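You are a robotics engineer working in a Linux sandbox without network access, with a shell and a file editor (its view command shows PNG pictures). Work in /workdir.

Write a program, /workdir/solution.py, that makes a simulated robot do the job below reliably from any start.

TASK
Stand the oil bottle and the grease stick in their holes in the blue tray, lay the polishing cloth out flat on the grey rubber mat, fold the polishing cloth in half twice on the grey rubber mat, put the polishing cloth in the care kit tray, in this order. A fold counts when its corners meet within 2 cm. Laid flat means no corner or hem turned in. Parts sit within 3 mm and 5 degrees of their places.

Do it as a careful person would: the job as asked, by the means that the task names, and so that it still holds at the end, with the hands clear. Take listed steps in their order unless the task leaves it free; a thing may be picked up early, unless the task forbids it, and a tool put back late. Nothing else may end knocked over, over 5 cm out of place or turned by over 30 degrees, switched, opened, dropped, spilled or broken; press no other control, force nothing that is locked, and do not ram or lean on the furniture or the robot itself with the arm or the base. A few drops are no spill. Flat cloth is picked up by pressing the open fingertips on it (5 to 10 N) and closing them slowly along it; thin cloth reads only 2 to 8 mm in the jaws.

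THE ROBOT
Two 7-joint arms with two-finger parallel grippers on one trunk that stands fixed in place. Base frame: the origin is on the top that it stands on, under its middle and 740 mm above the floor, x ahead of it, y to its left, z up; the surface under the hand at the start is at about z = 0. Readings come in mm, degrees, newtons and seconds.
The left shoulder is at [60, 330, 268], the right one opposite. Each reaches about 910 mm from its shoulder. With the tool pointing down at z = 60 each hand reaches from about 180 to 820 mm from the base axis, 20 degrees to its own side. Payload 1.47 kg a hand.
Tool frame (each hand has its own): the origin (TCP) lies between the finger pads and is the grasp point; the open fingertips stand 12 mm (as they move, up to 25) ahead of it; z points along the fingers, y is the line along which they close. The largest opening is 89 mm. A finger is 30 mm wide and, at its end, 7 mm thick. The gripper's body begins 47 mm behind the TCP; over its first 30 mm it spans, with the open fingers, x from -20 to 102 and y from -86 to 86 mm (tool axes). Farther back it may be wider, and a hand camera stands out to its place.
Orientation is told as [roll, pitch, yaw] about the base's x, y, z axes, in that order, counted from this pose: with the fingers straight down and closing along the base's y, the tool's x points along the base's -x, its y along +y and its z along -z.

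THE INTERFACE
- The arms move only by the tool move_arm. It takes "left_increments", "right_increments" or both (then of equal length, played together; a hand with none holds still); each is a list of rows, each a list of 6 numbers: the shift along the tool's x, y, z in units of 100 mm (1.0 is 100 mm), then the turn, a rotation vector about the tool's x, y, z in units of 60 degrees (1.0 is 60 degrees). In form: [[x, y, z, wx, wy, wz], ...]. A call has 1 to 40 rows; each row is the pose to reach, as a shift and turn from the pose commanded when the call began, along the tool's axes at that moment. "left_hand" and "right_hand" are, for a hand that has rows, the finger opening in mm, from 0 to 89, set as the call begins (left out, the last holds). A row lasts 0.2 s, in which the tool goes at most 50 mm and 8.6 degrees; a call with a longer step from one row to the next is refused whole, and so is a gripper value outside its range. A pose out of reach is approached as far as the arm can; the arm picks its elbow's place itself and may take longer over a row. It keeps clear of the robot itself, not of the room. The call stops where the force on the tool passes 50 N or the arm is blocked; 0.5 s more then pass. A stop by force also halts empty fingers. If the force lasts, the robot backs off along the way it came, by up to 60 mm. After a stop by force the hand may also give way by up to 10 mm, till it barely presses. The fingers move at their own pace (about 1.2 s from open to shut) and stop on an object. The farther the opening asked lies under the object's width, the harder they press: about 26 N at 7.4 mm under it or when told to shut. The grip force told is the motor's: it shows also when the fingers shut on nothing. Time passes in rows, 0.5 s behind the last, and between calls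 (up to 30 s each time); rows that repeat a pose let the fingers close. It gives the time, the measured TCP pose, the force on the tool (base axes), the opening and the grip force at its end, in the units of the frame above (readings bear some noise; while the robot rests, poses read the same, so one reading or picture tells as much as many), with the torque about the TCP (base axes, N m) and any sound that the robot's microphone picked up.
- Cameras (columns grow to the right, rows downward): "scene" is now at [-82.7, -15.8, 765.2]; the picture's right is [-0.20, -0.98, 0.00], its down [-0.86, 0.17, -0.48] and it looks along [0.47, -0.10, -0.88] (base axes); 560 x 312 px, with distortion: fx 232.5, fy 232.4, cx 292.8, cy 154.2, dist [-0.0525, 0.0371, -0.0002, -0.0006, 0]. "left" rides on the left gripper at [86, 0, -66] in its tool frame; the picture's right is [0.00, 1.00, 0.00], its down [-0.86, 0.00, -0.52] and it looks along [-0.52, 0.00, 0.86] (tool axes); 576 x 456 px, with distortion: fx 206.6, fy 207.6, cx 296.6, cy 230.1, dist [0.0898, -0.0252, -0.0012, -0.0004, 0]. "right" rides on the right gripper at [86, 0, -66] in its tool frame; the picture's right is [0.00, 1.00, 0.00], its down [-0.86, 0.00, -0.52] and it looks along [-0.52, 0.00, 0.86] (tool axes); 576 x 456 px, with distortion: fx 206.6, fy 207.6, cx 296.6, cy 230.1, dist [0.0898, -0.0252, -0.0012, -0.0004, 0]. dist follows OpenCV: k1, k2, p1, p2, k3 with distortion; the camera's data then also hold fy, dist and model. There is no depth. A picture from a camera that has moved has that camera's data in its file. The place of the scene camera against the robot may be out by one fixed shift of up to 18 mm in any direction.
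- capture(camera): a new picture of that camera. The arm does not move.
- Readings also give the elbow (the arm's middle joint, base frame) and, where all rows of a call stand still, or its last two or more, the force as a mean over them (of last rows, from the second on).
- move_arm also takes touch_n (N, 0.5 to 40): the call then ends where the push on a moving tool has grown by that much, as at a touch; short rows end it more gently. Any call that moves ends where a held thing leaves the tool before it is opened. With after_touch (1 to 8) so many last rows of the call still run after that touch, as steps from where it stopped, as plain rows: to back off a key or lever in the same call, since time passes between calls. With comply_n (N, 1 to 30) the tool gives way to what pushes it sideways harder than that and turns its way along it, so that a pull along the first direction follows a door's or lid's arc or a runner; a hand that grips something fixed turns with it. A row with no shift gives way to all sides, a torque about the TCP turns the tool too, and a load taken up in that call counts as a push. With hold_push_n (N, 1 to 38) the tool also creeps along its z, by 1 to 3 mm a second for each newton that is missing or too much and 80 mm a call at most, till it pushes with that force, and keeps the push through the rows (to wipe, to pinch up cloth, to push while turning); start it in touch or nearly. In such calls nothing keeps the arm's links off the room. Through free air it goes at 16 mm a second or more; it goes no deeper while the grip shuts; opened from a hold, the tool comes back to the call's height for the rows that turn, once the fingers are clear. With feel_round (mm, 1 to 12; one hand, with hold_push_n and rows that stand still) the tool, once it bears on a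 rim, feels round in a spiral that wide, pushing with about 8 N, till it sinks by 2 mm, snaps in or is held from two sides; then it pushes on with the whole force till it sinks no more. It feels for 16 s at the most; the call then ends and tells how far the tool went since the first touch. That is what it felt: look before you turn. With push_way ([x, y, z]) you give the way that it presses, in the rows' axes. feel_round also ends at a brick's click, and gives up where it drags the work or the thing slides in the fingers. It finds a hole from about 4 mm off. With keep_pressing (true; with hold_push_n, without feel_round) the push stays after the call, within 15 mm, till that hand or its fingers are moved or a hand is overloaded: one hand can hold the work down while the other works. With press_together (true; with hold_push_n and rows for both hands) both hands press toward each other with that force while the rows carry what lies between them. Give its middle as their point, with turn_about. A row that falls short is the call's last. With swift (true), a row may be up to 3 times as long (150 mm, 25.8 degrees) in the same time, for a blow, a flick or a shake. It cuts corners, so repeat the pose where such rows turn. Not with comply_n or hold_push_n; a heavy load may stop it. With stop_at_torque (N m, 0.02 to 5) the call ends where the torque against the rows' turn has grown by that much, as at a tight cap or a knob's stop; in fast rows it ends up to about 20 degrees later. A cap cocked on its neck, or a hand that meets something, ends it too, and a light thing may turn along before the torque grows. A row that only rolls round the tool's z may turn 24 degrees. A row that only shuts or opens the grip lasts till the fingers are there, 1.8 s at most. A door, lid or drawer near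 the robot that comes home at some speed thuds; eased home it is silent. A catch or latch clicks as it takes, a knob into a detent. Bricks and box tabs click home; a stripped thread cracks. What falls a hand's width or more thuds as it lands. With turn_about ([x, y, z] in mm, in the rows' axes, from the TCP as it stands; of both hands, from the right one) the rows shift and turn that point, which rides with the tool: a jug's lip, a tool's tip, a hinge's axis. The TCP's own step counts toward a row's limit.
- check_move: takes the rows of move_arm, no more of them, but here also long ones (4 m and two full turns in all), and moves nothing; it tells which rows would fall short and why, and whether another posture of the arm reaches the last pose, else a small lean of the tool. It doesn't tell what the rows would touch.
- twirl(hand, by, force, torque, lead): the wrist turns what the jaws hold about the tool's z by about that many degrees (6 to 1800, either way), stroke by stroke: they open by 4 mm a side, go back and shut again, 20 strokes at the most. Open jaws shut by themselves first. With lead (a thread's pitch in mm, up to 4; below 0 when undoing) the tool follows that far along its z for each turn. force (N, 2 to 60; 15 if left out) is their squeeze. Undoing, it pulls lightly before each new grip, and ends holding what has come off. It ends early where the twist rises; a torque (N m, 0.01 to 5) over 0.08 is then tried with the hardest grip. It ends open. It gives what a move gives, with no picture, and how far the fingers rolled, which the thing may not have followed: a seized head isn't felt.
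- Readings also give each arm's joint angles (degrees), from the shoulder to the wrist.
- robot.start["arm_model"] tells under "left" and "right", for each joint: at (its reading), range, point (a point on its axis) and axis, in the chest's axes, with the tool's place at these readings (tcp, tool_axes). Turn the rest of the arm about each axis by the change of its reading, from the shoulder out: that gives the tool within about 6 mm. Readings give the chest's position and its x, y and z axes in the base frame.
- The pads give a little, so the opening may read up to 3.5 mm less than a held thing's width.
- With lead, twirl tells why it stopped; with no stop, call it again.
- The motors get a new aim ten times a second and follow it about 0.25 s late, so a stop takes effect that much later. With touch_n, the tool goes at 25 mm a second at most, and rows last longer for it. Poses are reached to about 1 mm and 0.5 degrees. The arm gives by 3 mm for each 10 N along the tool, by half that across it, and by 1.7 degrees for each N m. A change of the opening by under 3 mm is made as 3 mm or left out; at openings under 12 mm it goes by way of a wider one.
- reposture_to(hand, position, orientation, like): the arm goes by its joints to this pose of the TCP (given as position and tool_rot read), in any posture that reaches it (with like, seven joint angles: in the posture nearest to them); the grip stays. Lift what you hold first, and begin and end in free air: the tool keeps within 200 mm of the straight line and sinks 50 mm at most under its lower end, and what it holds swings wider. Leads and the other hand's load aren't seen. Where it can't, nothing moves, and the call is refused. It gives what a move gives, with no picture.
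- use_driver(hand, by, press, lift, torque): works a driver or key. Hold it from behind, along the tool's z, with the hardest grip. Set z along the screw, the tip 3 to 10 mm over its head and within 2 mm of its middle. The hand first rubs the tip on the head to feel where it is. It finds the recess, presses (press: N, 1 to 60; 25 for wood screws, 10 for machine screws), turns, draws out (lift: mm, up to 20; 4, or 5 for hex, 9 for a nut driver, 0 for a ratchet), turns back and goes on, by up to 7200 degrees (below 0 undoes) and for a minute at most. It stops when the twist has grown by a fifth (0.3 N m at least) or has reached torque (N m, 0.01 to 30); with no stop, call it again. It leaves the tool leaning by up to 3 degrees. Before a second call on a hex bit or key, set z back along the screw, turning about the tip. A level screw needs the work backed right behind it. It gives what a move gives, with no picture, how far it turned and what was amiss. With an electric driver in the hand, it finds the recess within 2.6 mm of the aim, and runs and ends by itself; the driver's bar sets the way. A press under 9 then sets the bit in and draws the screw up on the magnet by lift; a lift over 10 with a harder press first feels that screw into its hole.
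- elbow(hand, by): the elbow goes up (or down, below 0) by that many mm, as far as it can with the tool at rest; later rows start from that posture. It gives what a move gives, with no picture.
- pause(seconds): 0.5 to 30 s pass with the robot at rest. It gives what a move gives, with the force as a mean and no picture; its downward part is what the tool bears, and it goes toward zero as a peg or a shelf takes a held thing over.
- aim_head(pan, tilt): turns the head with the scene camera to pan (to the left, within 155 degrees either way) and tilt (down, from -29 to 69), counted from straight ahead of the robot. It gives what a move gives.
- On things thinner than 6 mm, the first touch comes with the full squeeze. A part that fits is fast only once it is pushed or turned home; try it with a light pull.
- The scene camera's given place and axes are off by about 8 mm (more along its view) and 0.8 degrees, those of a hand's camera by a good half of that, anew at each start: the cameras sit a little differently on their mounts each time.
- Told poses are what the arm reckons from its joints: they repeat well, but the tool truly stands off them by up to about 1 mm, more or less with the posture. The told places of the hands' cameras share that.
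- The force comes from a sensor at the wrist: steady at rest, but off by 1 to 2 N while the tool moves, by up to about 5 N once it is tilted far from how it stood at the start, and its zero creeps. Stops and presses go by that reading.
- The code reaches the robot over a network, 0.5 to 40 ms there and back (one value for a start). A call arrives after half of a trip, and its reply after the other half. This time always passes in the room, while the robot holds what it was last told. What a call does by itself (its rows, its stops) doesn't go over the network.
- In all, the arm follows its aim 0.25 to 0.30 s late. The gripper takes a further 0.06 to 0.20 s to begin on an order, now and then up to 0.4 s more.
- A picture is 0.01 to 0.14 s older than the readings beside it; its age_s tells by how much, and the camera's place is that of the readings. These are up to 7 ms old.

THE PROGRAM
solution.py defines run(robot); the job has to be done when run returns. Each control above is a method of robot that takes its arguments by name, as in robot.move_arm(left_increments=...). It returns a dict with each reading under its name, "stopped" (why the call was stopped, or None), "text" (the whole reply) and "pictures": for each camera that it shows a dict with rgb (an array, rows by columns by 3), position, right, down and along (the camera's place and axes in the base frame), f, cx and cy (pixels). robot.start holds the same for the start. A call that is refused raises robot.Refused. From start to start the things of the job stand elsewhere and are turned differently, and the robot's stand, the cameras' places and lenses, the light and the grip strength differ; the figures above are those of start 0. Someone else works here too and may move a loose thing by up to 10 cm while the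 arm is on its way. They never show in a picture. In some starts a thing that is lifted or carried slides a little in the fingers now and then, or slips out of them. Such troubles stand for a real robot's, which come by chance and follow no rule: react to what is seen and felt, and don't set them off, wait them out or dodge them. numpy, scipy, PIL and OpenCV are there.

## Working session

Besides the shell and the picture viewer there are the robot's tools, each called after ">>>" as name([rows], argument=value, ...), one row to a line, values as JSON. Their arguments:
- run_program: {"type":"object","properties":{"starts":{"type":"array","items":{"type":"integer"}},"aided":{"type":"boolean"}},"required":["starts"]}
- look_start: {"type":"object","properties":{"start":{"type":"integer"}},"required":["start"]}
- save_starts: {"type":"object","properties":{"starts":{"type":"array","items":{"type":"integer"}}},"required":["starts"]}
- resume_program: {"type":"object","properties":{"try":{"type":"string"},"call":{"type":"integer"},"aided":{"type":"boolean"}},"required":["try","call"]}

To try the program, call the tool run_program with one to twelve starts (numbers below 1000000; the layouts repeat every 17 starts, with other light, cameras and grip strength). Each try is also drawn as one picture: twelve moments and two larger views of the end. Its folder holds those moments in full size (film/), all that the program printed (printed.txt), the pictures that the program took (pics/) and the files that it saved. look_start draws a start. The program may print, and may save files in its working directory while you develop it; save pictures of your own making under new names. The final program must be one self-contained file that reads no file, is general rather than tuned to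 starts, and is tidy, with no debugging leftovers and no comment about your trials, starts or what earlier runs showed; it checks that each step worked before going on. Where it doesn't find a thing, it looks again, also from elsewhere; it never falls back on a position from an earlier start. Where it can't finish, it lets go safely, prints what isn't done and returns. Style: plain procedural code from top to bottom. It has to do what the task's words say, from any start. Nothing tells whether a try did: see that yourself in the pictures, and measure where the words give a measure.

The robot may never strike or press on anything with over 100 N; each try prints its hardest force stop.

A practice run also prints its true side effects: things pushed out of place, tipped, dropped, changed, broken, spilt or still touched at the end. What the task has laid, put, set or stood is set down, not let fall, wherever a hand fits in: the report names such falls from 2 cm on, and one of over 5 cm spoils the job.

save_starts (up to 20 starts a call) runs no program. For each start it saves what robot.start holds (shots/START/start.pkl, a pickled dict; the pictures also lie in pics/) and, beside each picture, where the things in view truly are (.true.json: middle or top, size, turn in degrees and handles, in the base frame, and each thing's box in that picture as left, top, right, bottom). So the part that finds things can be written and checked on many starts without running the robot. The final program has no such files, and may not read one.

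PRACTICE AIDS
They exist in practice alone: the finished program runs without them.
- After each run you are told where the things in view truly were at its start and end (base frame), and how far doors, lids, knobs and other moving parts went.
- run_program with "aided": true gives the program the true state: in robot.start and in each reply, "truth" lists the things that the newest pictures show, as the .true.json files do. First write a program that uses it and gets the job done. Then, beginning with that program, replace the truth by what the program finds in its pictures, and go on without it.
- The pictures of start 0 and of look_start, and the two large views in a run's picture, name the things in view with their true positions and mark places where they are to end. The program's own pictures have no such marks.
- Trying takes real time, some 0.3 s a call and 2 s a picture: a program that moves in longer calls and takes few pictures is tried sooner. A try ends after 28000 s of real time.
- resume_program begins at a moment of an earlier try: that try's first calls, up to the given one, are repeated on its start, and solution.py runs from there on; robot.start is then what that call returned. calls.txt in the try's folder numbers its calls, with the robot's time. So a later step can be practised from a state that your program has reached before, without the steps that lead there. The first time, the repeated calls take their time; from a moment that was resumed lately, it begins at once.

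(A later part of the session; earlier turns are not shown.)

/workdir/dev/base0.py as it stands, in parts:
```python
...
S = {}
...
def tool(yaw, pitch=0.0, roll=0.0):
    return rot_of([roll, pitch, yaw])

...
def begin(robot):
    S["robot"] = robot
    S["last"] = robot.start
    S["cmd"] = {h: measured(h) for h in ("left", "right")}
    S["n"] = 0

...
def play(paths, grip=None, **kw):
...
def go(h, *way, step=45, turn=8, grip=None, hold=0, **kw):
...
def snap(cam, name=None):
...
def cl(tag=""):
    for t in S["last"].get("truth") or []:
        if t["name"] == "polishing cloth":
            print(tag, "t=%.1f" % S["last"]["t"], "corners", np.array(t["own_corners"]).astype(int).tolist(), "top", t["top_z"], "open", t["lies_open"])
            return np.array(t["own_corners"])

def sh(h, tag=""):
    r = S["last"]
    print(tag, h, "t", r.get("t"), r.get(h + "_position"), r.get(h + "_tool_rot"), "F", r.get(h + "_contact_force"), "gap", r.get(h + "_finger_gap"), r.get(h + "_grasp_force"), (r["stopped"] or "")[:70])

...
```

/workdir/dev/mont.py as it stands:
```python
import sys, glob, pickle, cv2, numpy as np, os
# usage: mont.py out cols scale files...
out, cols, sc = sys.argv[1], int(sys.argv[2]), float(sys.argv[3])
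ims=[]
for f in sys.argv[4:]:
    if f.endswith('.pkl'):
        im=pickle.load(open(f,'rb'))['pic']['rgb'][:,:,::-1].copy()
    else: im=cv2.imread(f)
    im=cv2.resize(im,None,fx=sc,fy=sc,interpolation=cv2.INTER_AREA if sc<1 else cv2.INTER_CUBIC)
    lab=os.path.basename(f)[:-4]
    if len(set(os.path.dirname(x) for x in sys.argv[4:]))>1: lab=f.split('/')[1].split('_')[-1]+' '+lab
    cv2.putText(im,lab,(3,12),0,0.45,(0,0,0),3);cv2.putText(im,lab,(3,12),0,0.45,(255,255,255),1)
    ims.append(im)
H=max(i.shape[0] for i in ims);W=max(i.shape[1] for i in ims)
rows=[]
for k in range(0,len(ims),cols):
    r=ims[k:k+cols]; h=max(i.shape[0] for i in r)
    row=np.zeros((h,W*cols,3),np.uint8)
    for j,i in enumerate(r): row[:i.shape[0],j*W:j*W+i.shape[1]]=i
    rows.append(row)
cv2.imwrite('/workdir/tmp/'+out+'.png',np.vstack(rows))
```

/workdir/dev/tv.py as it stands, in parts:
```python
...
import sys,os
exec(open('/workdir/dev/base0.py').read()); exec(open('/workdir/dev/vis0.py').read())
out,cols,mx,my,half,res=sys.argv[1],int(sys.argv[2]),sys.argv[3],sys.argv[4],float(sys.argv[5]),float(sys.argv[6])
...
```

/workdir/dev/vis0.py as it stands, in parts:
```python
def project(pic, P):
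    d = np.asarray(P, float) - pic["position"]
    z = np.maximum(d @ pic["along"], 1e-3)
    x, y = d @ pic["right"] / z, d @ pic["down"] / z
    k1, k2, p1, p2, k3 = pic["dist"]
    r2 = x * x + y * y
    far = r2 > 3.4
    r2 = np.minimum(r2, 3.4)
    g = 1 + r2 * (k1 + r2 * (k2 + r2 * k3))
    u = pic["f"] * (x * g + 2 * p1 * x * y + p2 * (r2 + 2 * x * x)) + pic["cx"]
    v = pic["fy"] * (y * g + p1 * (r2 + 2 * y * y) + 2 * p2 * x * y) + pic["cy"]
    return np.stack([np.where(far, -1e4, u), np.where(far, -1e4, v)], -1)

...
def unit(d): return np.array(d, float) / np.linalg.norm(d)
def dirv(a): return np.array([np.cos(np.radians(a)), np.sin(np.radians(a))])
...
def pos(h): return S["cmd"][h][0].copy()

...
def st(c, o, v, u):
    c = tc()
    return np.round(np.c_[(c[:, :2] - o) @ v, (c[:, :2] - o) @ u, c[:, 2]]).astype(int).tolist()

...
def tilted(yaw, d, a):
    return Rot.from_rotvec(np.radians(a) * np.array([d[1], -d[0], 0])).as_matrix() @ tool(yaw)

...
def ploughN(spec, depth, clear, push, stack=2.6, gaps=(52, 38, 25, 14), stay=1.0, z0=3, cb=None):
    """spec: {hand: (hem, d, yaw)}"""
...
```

>>> resume_program(try="runs/014_start0", call=83, aided=true)

```text
start 0: the program ran to its end; ended at 177 s after 32 calls; force stops 0; side effects: none; picture: runs/033_start0/film.png
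truly, at the start (base frame, mm): rail oil bottle middle [362.0, -334.0, 47.0], turned -113.0 degrees; grease stick middle [228.0, -424.0, 32.0], turned -62.0 degrees; polishing cloth middle [166.0, -133.0, 21.0], its own corners [[68.0, -195.0, 1.0], [131.0, -88.0, 1.0], [266.0, -163.0, 1.0], [211.0, -272.0, 1.0]], 29% lying open; grey rubber mat top [491.0, 4.0, 3.0], turned 45.0 degrees; care kit tray top [767.0, 223.0, 4.0], turned 45.0 degrees
truly, at the end (base frame, mm): rail oil bottle middle [362.0, -334.0, 47.0], turned -113.0 degrees; grease stick middle [228.0, -424.0, 32.0], turned -62.0 degrees; polishing cloth middle [483.0, 7.0, 8.0], its own corners [[409.0, 84.0, 8.0], [407.0, 78.0, 8.0], [398.0, 82.0, 6.0], [403.0, 75.0, 4.0]], 26% lying open; grey rubber mat top [491.0, 4.0, 3.0], turned 45.0 degrees; care kit tray top [767.0, 223.0, 4.0], turned 45.0 degrees; care kit tray middle [746.0, 244.0, 15.0], turned 45.0 degrees
start t=133.6 corners [[283, -39, 5], [286, -44, 6], [506, 185, 4], [516, 183, 4]] top 23.0 open 0.5
start [[-3, 1, 5], [3, -1, 6], [-4, 317, 4], [4, 322, 4]] 23.0 0.5
   pressed left z 25.8 Fz 10.5 Fd -0.7 lever -12 gap 58.3 grip 2.4 t 147.8   pressed right z 26.2 Fz 9.3 Fd -1.3 lever -37 gap 58.0 grip 1.9 t 147.8
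   g38 left z 28.3 Fz 14.4 Fd -3.7 lever -13 gap 38.9 grip 3.6 t 149.5   g38 right z 28.3 Fz 17.5 Fd -10.6 lever -24 gap 40.0 grip 7.5 t 149.5
   g25 left z 29.6 Fz 10.0 Fd -6.9 lever -14 gap 25.2 grip 2.9 t 151.0   g25 right z 29.9 Fz 7.2 Fd -4.6 lever -27 gap 24.8 grip 2.3 t 151.0
   g14 left z 29.7 Fz 10.0 Fd -6.4 lever -11 gap 13.7 grip 2.7 t 152.1   g14 right z 29.7 Fz 6.7 Fd -4.8 lever -17 gap 14.0 grip 1.8 t 152.1
   g0 left z 29.2 Fz 7.2 Fd -4.9 lever 7 gap 6.5 grip 7.7 t 153.6   g0 right z 29.0 Fz 5.4 Fd -1.7 lever 1 gap 3.6 grip 7.7 t 153.6
pinched [[15, 36, 17], [25, 31, 24], [-4, 317, 4], [4, 322, 4]] 37.0 0.46
W 126.69035414433466 43.51636122195171
lift [[19, 161, 328], [27, 156, 334], [10, 156, 11], [16, 175, 12]] 349.0 0.06
 left t 156.1 [412.7, 58.9, 338.4] [0.2, 0.4, -79.4] F [0.2, 0.0, -0.4] gap 2.9 26.0 
 right t 156.1 [480.0, -47.0, 341.6] [0.2, 0.3, 149.7] F [0.3, 0.2, -0.3] gap 3.2 8.4 
hang [[64, 10, 329], [57, 7, 335], [76, 19, 12], [75, 30, 13]] 348.0 0.07
half [[67, 230, 128], [59, 227, 134], [79, 7, 7], [72, 11, 8]] 149.0 0.34
 left t 161.5 [631.0, 71.1, 139.0] [-0.1, 0.5, -113.0] F [0.3, 0.0, -0.4] gap 3.2 26.1 
 right t 161.5 [630.3, -60.1, 141.3] [-0.1, 0.1, 116.3] F [0.3, 0.2, -0.1] gap 3.2 7.5 
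down [[64, 40, 26], [57, 37, 32], [80, 1, 4], [70, 4, 4]] 47.0 0.25
 left t 164.2 [441.2, 68.9, 37.2] [0.0, 0.5, -113.1] F [-0.5, -0.2, 0.9] gap 3.2 25.4 
 right t 164.2 [440.7, -60.5, 39.7] [-0.1, 0.2, 116.3] F [0.5, 0.3, 1.2] gap 3.6 8.3 
open [[74, 19, 28], [65, 16, 27], [79, -2, 6], [71, 3, 4]] 43.0 0.25
up [[79, 10, 11], [71, 9, 12], [79, -2, 6], [71, 3, 4]] 30.0 0.26
 left t 172.9 [431.8, 68.6, 32.1] [0.1, 0.4, -113.0] F [-1.0, 1.8, 6.3] gap 0.0 20.9 
 right t 172.9 [431.6, -60.5, 34.8] [-0.3, 0.0, 116.2] F [0.5, -0.6, 5.6] gap 0.0 21.0 
patted [[81, 11, 12], [74, 8, 7], [78, -2, 6], [71, 3, 4]] 24.0 0.26
up [[80, 9, 8], [74, 7, 8], [78, -2, 6], [71, 3, 4]] 23.0 0.26
real 148.35389256477356
```

```bash
cd /workdir; ls runs/033_start0/*.pkl; tail -3 runs/033_start0/calls.txt; python3 dev/mont.py a 4 0.7 runs/033_start0/v*.pkl
```

```text
runs/033_start0/v001_pinched.pkl
runs/033_start0/v002_pinched.pkl
runs/033_start0/v003_hang.pkl
runs/033_start0/v004_hang.pkl
runs/033_start0/v005_half.pkl
runs/033_start0/v006_half.pkl
runs/033_start0/v007_down.pkl
runs/033_start0/v008_open.pkl
runs/033_start0/v009_open.pkl
runs/033_start0/v010_pat.pkl
runs/033_start0/v011_pat.pkl
runs/033_start0/v012_laid.pkl
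113 173.9 s capture
114 176.9 s move_arm
115 176.9 s capture
```

View /workdir/tmp/a.png

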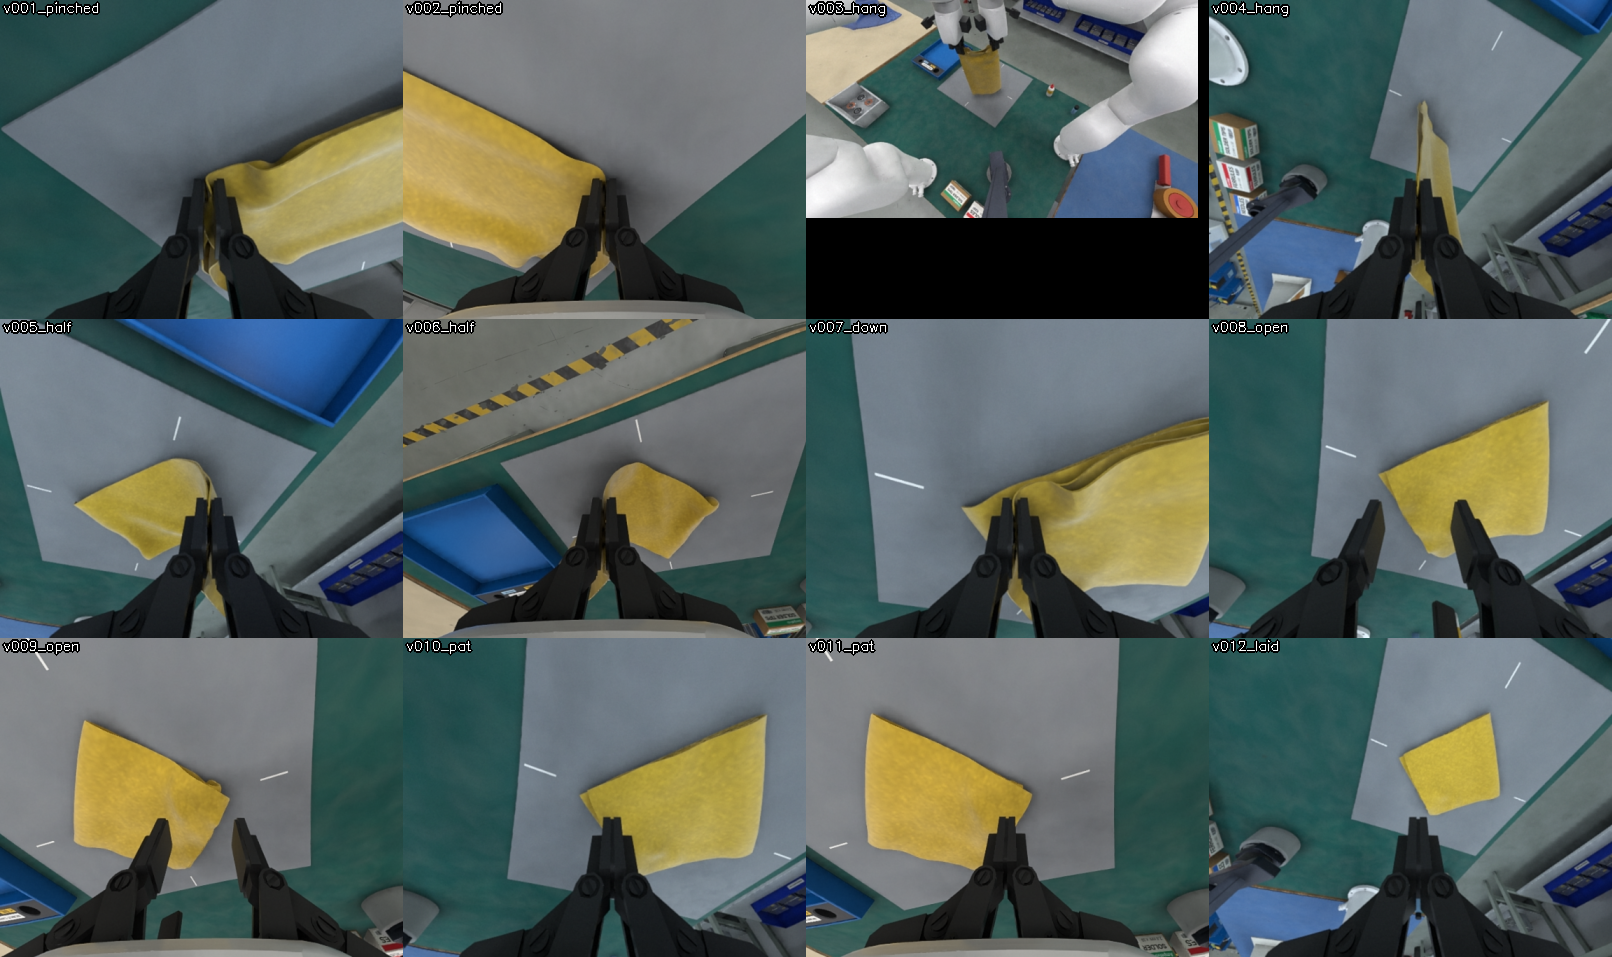

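```bash
cd /workdir/dev; cat > e22.py <<'EOF'
def run(robot):
    begin(robot)
    T = time.time()
    c = cl("start")
    K = c[:, :2].mean(0)
    d = unit([1, -1]); n = np.array([-d[1], d[0]])
    def log(tag): print(tag, st(None, K, d, n), S['top'], S['open'])
    log("start")
    h = "left"
    go("right", [350, -380, 300])
    go(h, ([430, 60, 180], tool(45)))
    q = ploughN({h: (K, d, 45)}, DEPTH, 12, PUSH, STACK)[h]; log("pinched"); snap(h, "pinched")
    go(h, (np.r_[q + d * 10, 80], tool(45)), step=25, hold=1); log("low"); sh(h); snap(h, "low")
    go(h, np.r_[q + d * 50, 180], np.r_[q + d * 70, 290], step=40, hold=1); log("hang"); sh(h); snap("scene", "hang"); snap(h, "hang")
    B = np.array([767, 223.0]); Y = np.array([0, 1.0]); X = np.array([1.0, 0])
    def log(tag): print(tag, st(None, B, X, Y), S['top'], S['open'])
    def at(s, z, a):
        R = tilted(180, X, a)
        return np.r_[B + Y * s, z] - 25 * R[:, 2], R
    go(h, at(0, 270, 22), at(100, 270, 22), step=35, hold=3); log("over"); sh(h); snap("scene", "over"); snap(h, "over")
    go(h, at(110, 215, 20), at(70, 175, 20), at(-10, 95, 18), at(-60, 45, 16), at(-80, 20, 15), step=20, hold=2); log("down"); sh(h); snap(h, "down")
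    go(h, pos(h), grip=50, hold=3); log("open")
    a = pos(h)
    go(h, a + [0, 0, 70]); log("up")
    snap(h, "open")
    go(h, pos(h), grip=0, hold=3)
    go(h, a + [0, -12, 20], a + [0, -12, 0], step=20)
    play({h: [S["cmd"][h]] * 5}, hold_push_n=6); sh(h); log("patted")
    go(h, a + [0, 0, 70]); log("up")
    go(h, ([640, 200, 260], tool(45))); snap(h, "end"); snap("scene", "end")
    print("real", time.time()-T)
DEPTH, PUSH, STACK = 48, 12, 4.6
EOF
cat base0.py vis0.py e22.py > ../solution.py
```

```text
(no output)
```

>>> resume_program(try="runs/033_start0", call=115, aided=true)

```text
start 0: the program ran to its end; ended at 222 s after 31 calls; force stops 0; side effects: none; picture: runs/034_start0/film.png
truly, at the start (base frame, mm): rail oil bottle middle [362.0, -334.0, 47.0], turned -113.0 degrees; grease stick middle [228.0, -424.0, 32.0], turned -62.0 degrees; polishing cloth middle [166.0, -133.0, 21.0], its own corners [[68.0, -195.0, 1.0], [131.0, -88.0, 1.0], [266.0, -163.0, 1.0], [211.0, -272.0, 1.0]], 29% lying open; grey rubber mat top [491.0, 4.0, 3.0], turned 45.0 degrees; care kit tray top [767.0, 223.0, 4.0], turned 45.0 degrees
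truly, at the end (base frame, mm): rail oil bottle middle [362.0, -334.0, 47.0], turned -113.0 degrees; grease stick middle [228.0, -424.0, 32.0], turned -62.0 degrees; polishing cloth middle [774.0, 197.0, 9.0], its own corners [[748.0, 94.0, 13.0], [758.0, 98.0, 10.0], [762.0, 92.0, 8.0], [762.0, 95.0, 6.0]], 26% lying open; grey rubber mat top [491.0, 4.0, 3.0], turned 45.0 degrees; care kit tray top [767.0, 223.0, 4.0], turned 45.0 degrees; care kit tray middle [746.0, 244.0, 15.0], turned 45.0 degrees
start t=176.9 corners [[409, 84, 8], [407, 78, 8], [398, 82, 6], [403, 75, 4]] top 23.0 open 0.26
start [[0, 6, 8], [3, 1, 8], [-6, -3, 6], [2, -4, 4]] 23.0 0.26
   pressed left z 25.9 Fz 12.0 Fd -3.0 lever -28 gap 61.2 grip 4.4 t 188.1
   g52 left z 27.2 Fz 14.2 Fd -9.3 lever -23 gap 54.4 grip 7.7 t 189.6
   g38 left z 29.5 Fz 13.0 Fd -8.4 lever -24 gap 39.2 grip 5.1 t 191.2
   g25 left z 30.6 Fz 7.8 Fd -3.3 lever -22 gap 23.8 grip 1.3 t 192.7
   g14 left z 30.5 Fz 9.3 Fd -5.3 lever -8 gap 14.8 grip 2.5 t 193.7
   g0 left z 29.9 Fz 9.5 Fd -3.2 lever -8 gap 6.1 grip 15.2 t 194.6
pinched [[41, 9, 23], [43, 1, 15], [43, -1, 13], [44, -2, 11]] 35.0 0.24
low [[54, 6, 70], [54, -2, 62], [54, -4, 60], [54, -5, 58]] 82.0 0.21
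 left t 196.1 [442.2, 39.5, 76.3] [0.5, 0.1, 44.6] F [0.1, -0.2, -0.4] gap 4.7 25.8 
hang [[116, 6, 280], [116, -3, 272], [116, -4, 270], [116, -6, 268]] 292.0 0.1
 left t 198.1 [485.2, -4.1, 286.4] [0.5, 0.1, 44.6] F [0.2, -0.2, -0.6] gap 4.7 26.4 
over [[-15, 94, 279], [0, 95, 276], [1, 95, 274], [3, 94, 273]] 292.0 0.11
 left t 203.5 [758.4, 319.6, 288.6] [-0.5, 21.7, 179.6] F [1.2, -1.1, 0.0] gap 4.7 26.2 
down [[-16, -84, 31], [-2, -84, 26], [-1, -84, 24], [1, -84, 23]] 44.0 0.23
 left t 208.2 [758.8, 140.8, 39.1] [-0.3, 14.9, 179.4] F [0.7, -0.6, 2.1] gap 4.7 25.7 
open [[-19, -106, 44], [-9, -104, 30], [-1, -106, 26], [-3, -107, 16]] 44.0 0.25
up [[-19, -126, 23], [-10, -122, 18], [-6, -129, 17], [-4, -120, 14]] 30.0 0.26
 left t 216.5 [761.4, 128.7, 35.6] [-0.4, 14.7, 179.5] F [-0.5, -0.2, 5.4] gap 0.0 20.2 
patted [[-17, -131, 11], [-8, -127, 8], [-3, -131, 7], [-4, -129, 5]] 24.0 0.26
up [[-19, -129, 13], [-9, -125, 10], [-5, -131, 8], [-5, -128, 6]] 24.0 0.26
real 163.0582151412964
```

```bash
cd /workdir; python3 dev/mont.py a 4 0.7 runs/034_start0/v*.pkl
```

```text
(no output)
```

View /workdir/tmp/a.png

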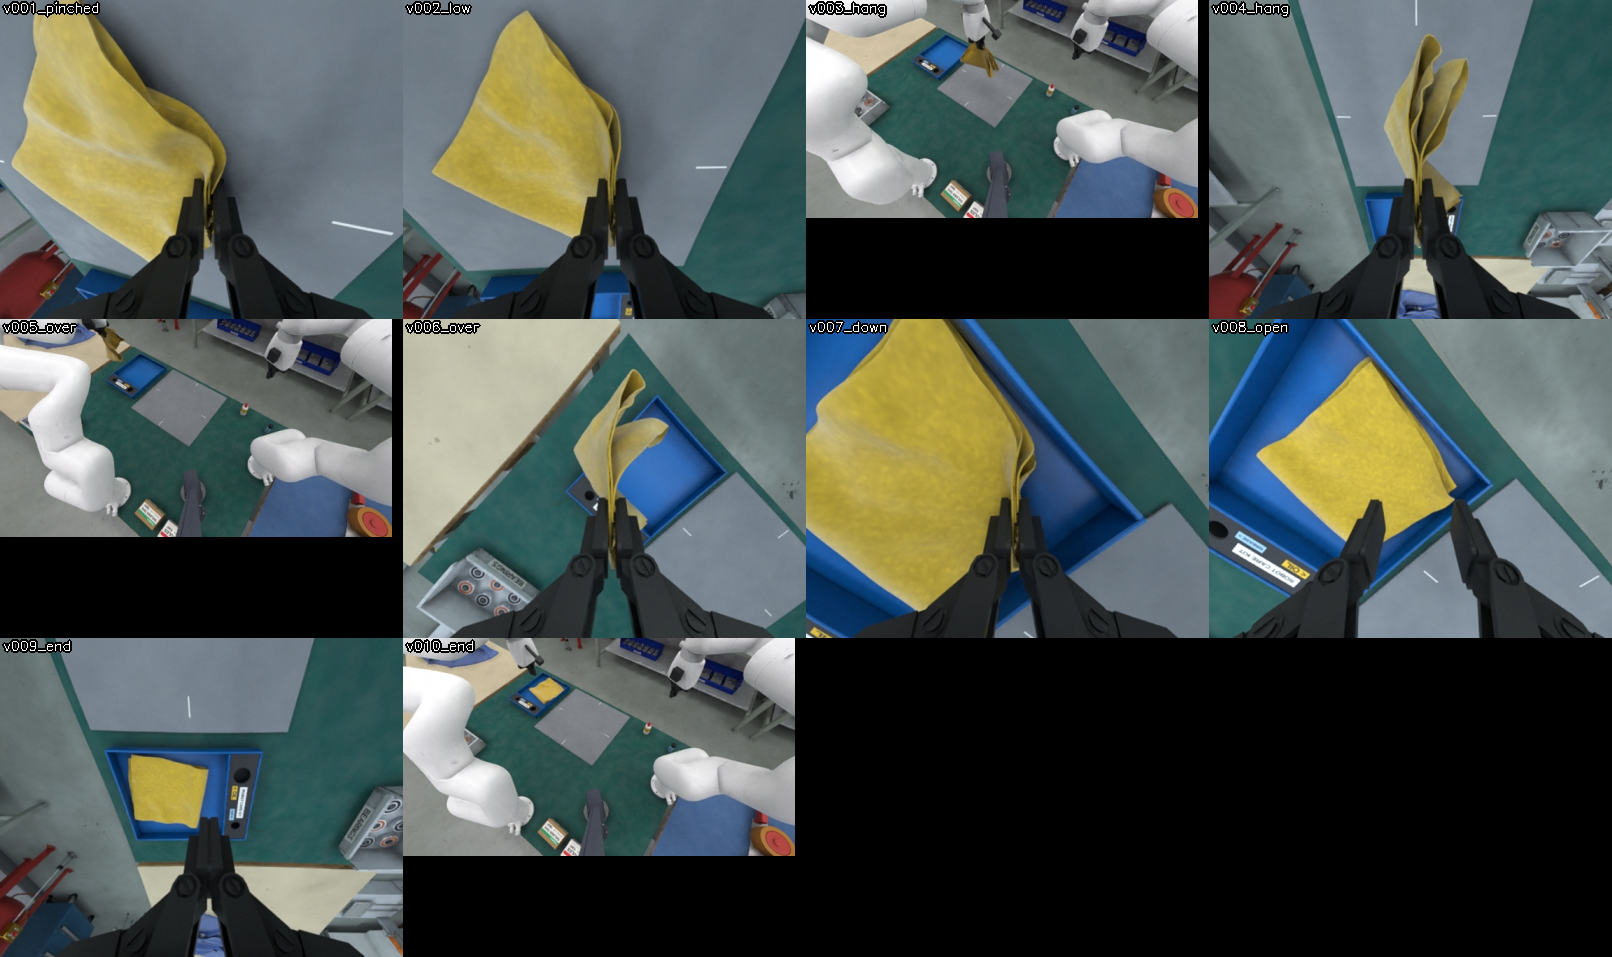

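```bash
cd /workdir; cat runs/006_start0/solution.py | sed -n '/^def run/,$p'; cat runs/006_start0/printed.txt; echo; cat runs/005_start7/solution.py | sed -n '/^def run/,$p' | head -80; ls runs/006_start0 runs/005_start7
```

```text
def run(robot):
    begin(robot)
    T=time.time()
    pic = snap("left"); S["last"]["truth"] = S["truth"]
    c = cl("start")
    tip, d1, d2 = tip_near(outline(pic, [450, 0]), c[2])
    d = unit(d1 + d2); print(tip, d1, d2)
    q = c[2][:2] + 15 * d
    yaw = pick_yaw("left", q, ang(d) + 90)
    go("left", ([q[0], q[1], 150], tool(yaw)))
    pinch("left", q, yaw)
    snap("left", "pinched")
    u = dirv(45); v = dirv(-45); M = np.array([480, 4])
    def pair(s, z, W): return np.r_[M + v * (s - 150) + u * W / 2, z], np.r_[M + v * (s - 150) - u * W / 2, z]
    W = 240
    a, b = pair(-70, 380, W)
    Rl = tool(pick_yaw("left", a, 180 + 0 + 90)); Rr = tool(pick_yaw("right", b, 90 + 90))
    print(yaw, rpy_of(Rl), rpy_of(Rr))
    go2([np.r_[q, 200], (a, Rl)], [pos("right") + [30, 30, 150], (b, Rr)], step=40); cl("up"); sh("left"); sh("right")
    for i in range(10):
        W += 10
        a, b = pair(-70, 380, W)
        r = go2([a], [b], hold=2)
        f = (np.array(r["right_mean force"]) - r["left_mean force"])[:2] @ u / 2
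        print(W, round(f, 2), r["left_finger_gap"], r["right_finger_gap"])
        if f > 1.2: break
    cl("hang")
    snap("scene", "hang")
    W -= 8
    w = [pair(-70, 345, W), pair(0, 290, W), pair(280, 45, W), pair(295, 32, W)]
    go2([x[0] for x in w], [x[1] for x in w], step=30); cl("laid")
    snap("scene", "laid")
    go2([pos("left")], [pos("right")], grip={"left": 40, "right": 40}, hold=4); cl("open")
    go2([pos("left") + [0, 0, 60], pos("left") + [-100, 200, 250]], [pos("right") + [0, 0, 60], pos("right") + [-100, -150, 250]]); cl("up")
    look_at("left", M, name="laid"); cl("laid")
    print("real", time.time()-T)
start t=46.7 corners [[335, -58, 4], [328, -189, 8], [511, 56, 4], [338, 120, 16]] top 41.0 open 0.38
[501.79917904  54.42600682] [-0.81381048  0.58113037] [-0.57692198 -0.81679926]
touch left t 52.9 [495.8, 54.7, 29.0] [0.1, -0.3, 99.5] F [-0.2, 0.2, 1.5] gap 40.0 0.3 stopped in row 4 (left hand): the force on the tool changed by as much
closed left t 54.6 [495.0, 52.4, 29.3] [0.3, -0.2, 99.3] F [-5.8, 0.1, 8.7] gap 2.2 25.5 
99.6177863211247 [ 0.  0. 90.] [0. 0. 0.]
up t=58.6 corners [[159, 56, 68], [240, 69, 346], [408, 244, 351], [405, 263, 34]] top 365.0 open 0.17
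 left t 58.6 [407.2, 245.6, 376.4] [-0.3, 0.2, 90.6] F [0.2, -0.2, -0.1] gap 2.2 26.1 
 right t 58.6 [239.1, 73.7, 379.9] [0.1, 0.0, -0.2] F [0.1, -0.2, -0.3] gap 2.5 25.9 
250 -0.06 2.2 2.5
260 -0.23 2.2 2.5
270 0.02 2.2 2.5
280 0.04 2.2 2.5
290 0.56 2.2 2.5
300 5.53 2.2 2.5
hang t=66.5 corners [[170, 51, 66], [221, 50, 346], [427, 263, 351], [412, 254, 34]] top 366.0 open 0.12
laid t=70.9 corners [[242, 9, 4], [481, -207, 4], [686, 5, 4], [481, 238, 4]] top 17.0 open 0.99
open t=73.1 corners [[243, 8, 4], [479, -214, 4], [691, 1, 4], [481, 238, 4]] top 18.0 open 0.98
up t=76.3 corners [[243, 8, 4], [479, -214, 4], [704, 4, 4], [481, 238, 4]] top 17.0 open 0.99
laid t=79.5 corners [[243, 8, 4], [479, -214, 4], [704, 4, 4], [481, 238, 4]] top 17.0 open 0.99
real 88.06493186950684

def run(robot):
    begin(robot)
    T=time.time()
    c = cl("start")
    go2([([300, -50, 250], tool(20))], [([400, -380, 300], tool(-40))])
    p = c[2] * 0.6 + c[3] * 0.4
    p[:2] -= 5
    pinch("left", p, 10, z0=0)
    go("left", [p[0], p[1], 200], [300, -130, 400], step=40, hold=2); cl("hang"); sh("left")
    go("left", [330, -120, 330], ([480, 100, 100], tool(40)), [560, 200, 60], step=40); cl("laid"); sh("left")
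    go("right", ([400, -80, 300], tool(-20)))
    snap("right", "laid1")
    c = cl("laid")
    pl = S["cmd"]["left"][0]
    k = np.argmax(np.linalg.norm(c[:, :2] - pl[:2], axis=1))
    A = c[k]; d = pl[:2] - A[:2]; L = np.linalg.norm(d); d /= L
    q = A[:2] + 22 * d
    yaw = pick_yaw("right", q, np.degrees(np.arctan2(d[1], d[0])) + 90)
    go("right", ([q[0], q[1], 150], tool(yaw)))
    pinch("right", q, yaw)
    snap("right", "pinched")
    m = np.array([450, 0]); 
    W = L - 70
    u = np.array([0.0, 1.0])
    def pair(m, z, W): return [np.r_[m + u * W / 2, z]], [np.r_[m - u * W / 2, z]]
    dy = 90 - np.degrees(np.arctan2(d[1], d[0]))
    Rl = tool(40 + dy); Rr = tool(yaw + dy)
    a, b = pair(np.array([600, 0]), 340, W)
    go2([pl + [0, 0, 150], (a[0], Rl)], [np.r_[q, 180], (b[0], Rr)], step=40); cl("up"); sh("left"); sh("right")
    for i in range(8):
        W += 10
        r = go2(*pair(np.array([600, 0]), 340, W), hold=2)
        print(W, r["left_mean force"], r["right_mean force"], r["left_finger_gap"], r["right_finger_gap"])
        if abs(r["left_mean force"][1] - r["right_mean force"][1]) > 4: break
    snap("scene", "hang")
    a, b = pair(np.array([600, 0]), 310, W); a2, b2 = pair(np.array([330, 0]), 45, W)
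    go2(a + a2, b + b2, step=30); cl("laid")
    snap("scene", "laid")
    fingers("left", 50)
    go("left", S["cmd"]["left"][0] + [0, 0, 100], ([480, 120, 300], tool(10)))
    snap("left", "laid"); cl("laid")
    print("real", time.time()-T)
runs/005_start7:
calls.txt
film
film.png
pics
printed.txt
solution.py
v001_laid1.pkl
v002_pinched.pkl
v003_hang.pkl
v004_laid.pkl
v005_laid.pkl

runs/006_start0:
calls.txt
film
film.png
pics
printed.txt
solution.py
v001_left.pkl
v002_pinched.pkl
v003_hang.pkl
v004_laid.pkl
v005_laid.pkl
```

```bash
cd /workdir; python3 dev/mont.py a 5 0.6 runs/005_start0/v*.pkl runs/005_start7/v*.pkl runs/005_start10/v*.pkl runs/006_start0/v*.pkl; for s in 0 7 10; do grep corners runs/005_start$s/printed.txt; echo; done
```

```text
start t=0.0 corners [[68, -195, 1], [131, -88, 1], [266, -163, 1], [211, -272, 1]] top 68.0 open 0.29
hang t=12.1 corners [[264, -164, 92], [253, -121, 1], [376, -50, 145], [267, -138, 331]] top 381.0 open 0.15
laid t=15.7 corners [[316, 14, 6], [351, -86, 4], [457, 52, 4], [528, 170, 7]] top 47.0 open 0.44
laid t=18.5 corners [[316, 14, 6], [351, -86, 4], [457, 52, 4], [528, 170, 7]] top 47.0 open 0.44
up t=29.3 corners [[534, -97, 164], [599, -147, 302], [614, 54, 111], [592, 111, 269]] top 320.0 open 0.3
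laid t=42.1 corners [[335, -58, 4], [328, -189, 8], [512, 58, 4], [345, 140, 8]] top 36.0 open 0.38
laid t=46.7 corners [[335, -58, 4], [328, -189, 8], [511, 56, 4], [338, 120, 16]] top 40.0 open 0.38

start t=0.0 corners [[94, -222, 1], [164, -114, 1], [308, -204, 1], [315, -289, 1]] top 71.0 open 0.29
hang t=13.8 corners [[281, -125, 92], [197, -115, 1], [346, -180, 110], [307, -135, 335]] top 384.0 open 0.16
laid t=17.4 corners [[385, -49, 4], [289, -38, 5], [499, -35, 4], [570, 182, 8]] top 45.0 open 0.36
laid t=20.1 corners [[385, -49, 4], [289, -38, 5], [499, -35, 4], [570, 183, 8]] top 44.0 open 0.36
up t=35.0 corners [[640, -104, 145], [598, -194, 250], [663, 67, 66], [608, 152, 274]] top 326.0 open 0.24
laid t=48.5 corners [[494, -79, 4], [382, -216, 1], [511, 67, 6], [360, 193, 1]] top 34.0 open 0.47
laid t=54.0 corners [[499, -81, 4], [382, -216, 1], [512, 67, 7], [355, 171, 1]] top 33.0 open 0.48

start t=0.0 corners [[133, -238, 1], [137, -117, 1], [326, -133, 3], [357, -206, 1]] top 56.0 open 0.31
hang t=11.6 corners [[294, -146, 93], [190, -133, 1], [341, -180, 108], [319, -153, 349]] top 385.0 open 0.15
laid t=15.2 corners [[415, -26, 7], [303, -84, 5], [476, -39, 4], [577, 193, 4]] top 45.0 open 0.34
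laid t=17.9 corners [[415, -26, 7], [303, -84, 5], [476, -39, 4], [577, 193, 4]] top 45.0 open 0.35
up t=28.9 corners [[580, -82, 139], [597, -158, 308], [620, 24, 79], [620, 165, 282]] top 324.0 open 0.21
laid t=41.7 corners [[486, -58, 4], [326, -200, 15], [510, 23, 4], [358, 209, 1]] top 39.0 open 0.42
laid t=46.5 corners [[486, -58, 4], [326, -200, 15], [509, 20, 4], [351, 188, 1]] top 38.0 open 0.43
```

View /workdir/tmp/a.png

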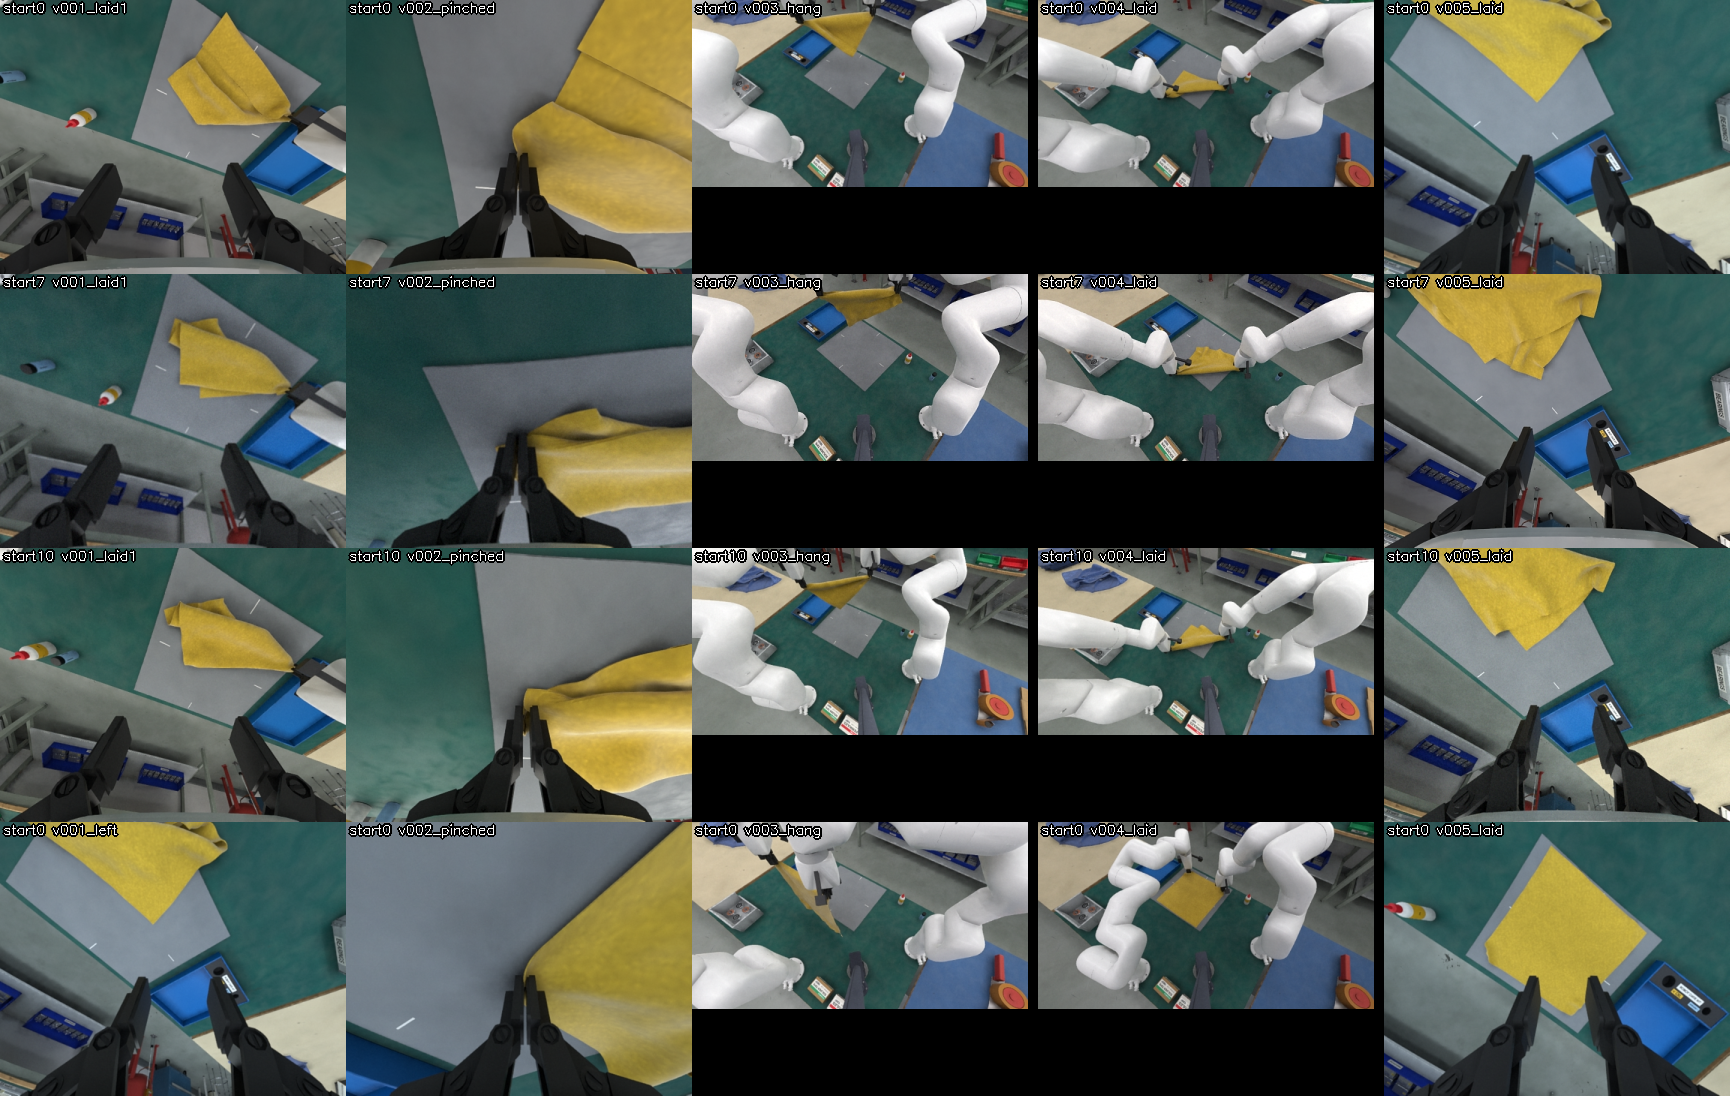

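```bash
cd /workdir; cat > tmp/t1.py <<'EOF'
exec(open('/workdir/dev/base0.py').read()); exec(open('/workdir/dev/vis0.py').read())
u=dirv(45); v=dirv(-45); C=np.array([746,244.])
ims=[]
for f in ['v001_tray0','v002_tray1','v003_tray2']:
    pic=pickle.load(open('runs/002_start0/%s.pkl'%f,'rb'))['pic']
    a=np.arange(-130,130,0.25); b=np.arange(-160,-70,0.25)
    A,B=np.meshgrid(a,b)
    P=np.dstack([C[0]+A*u[0]+B*v[0],C[1]+A*u[1]+B*v[1],np.full_like(A,28)])
    uv=project(pic,P).astype(np.float32)
    im=cv2.remap(pic['rgb'],uv[...,0],uv[...,1],cv2.INTER_CUBIC)[:,:,::-1].copy()
    im=(255*(im/255.)**0.6).astype(np.uint8)
    for x in range(-120,121,20):
        cv2.line(im,(int((x+130)*4),0),(int((x+130)*4),10),(0,0,255)); cv2.putText(im,str(x),(int((x+130)*4)-10,24),0,0.4,(0,0,255))
    for y in range(-150,-70,10):
        cv2.line(im,(0,int((y+160)*4)),(10,int((y+160)*4)),(0,0,255)); cv2.putText(im,str(y),(12,int((y+160)*4)+4),0,0.4,(0,0,255))
    ims.append(im)
cv2.imwrite('tmp/a.png',np.vstack(ims))
ims=[]
for f,p in [('v007_bottle',(362,-334)),('v004_cloth0',(362,-334)),('v008_stick',(228,-424)),('v007_bottle',(228,-424)),('v005_cloth1',(228,-424))]:
    pic=pickle.load(open('runs/002_start0/%s.pkl'%f,'rb'))['pic']
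    e=unit(pic['position'][:2]-np.array(p)); n=np.array([-e[1],e[0]])
    A,Z=np.meshgrid(np.arange(-30,30,0.2),np.arange(115,-25,-0.2))
    P=np.dstack([p[0]+A*n[0],p[1]+A*n[1],Z]); uv=project(pic,P).astype(np.float32)
    im=cv2.remap(pic['rgb'],uv[...,0],uv[...,1],cv2.INTER_CUBIC)[:,:,::-1].copy()
    for z in range(-20,111,10):
        cv2.line(im,(0,int((115-z)*5)),(10,int((115-z)*5)),(0,0,255)); cv2.putText(im,str(z),(12,int((115-z)*5)+4),0,0.4,(0,0,255))
    ims.append(im); print(pic['position'])
cv2.imwrite('tmp/b.png',np.hstack(ims))
EOF
python3 tmp/t1.py
```

```text
[ 242.8 -334.4  206.8]
[ 152.8 -150.1  266.2]
[ 112.5 -423.7  166.5]
[ 242.8 -334.4  206.8]
[ 199.1 -149.8  302.1]
```

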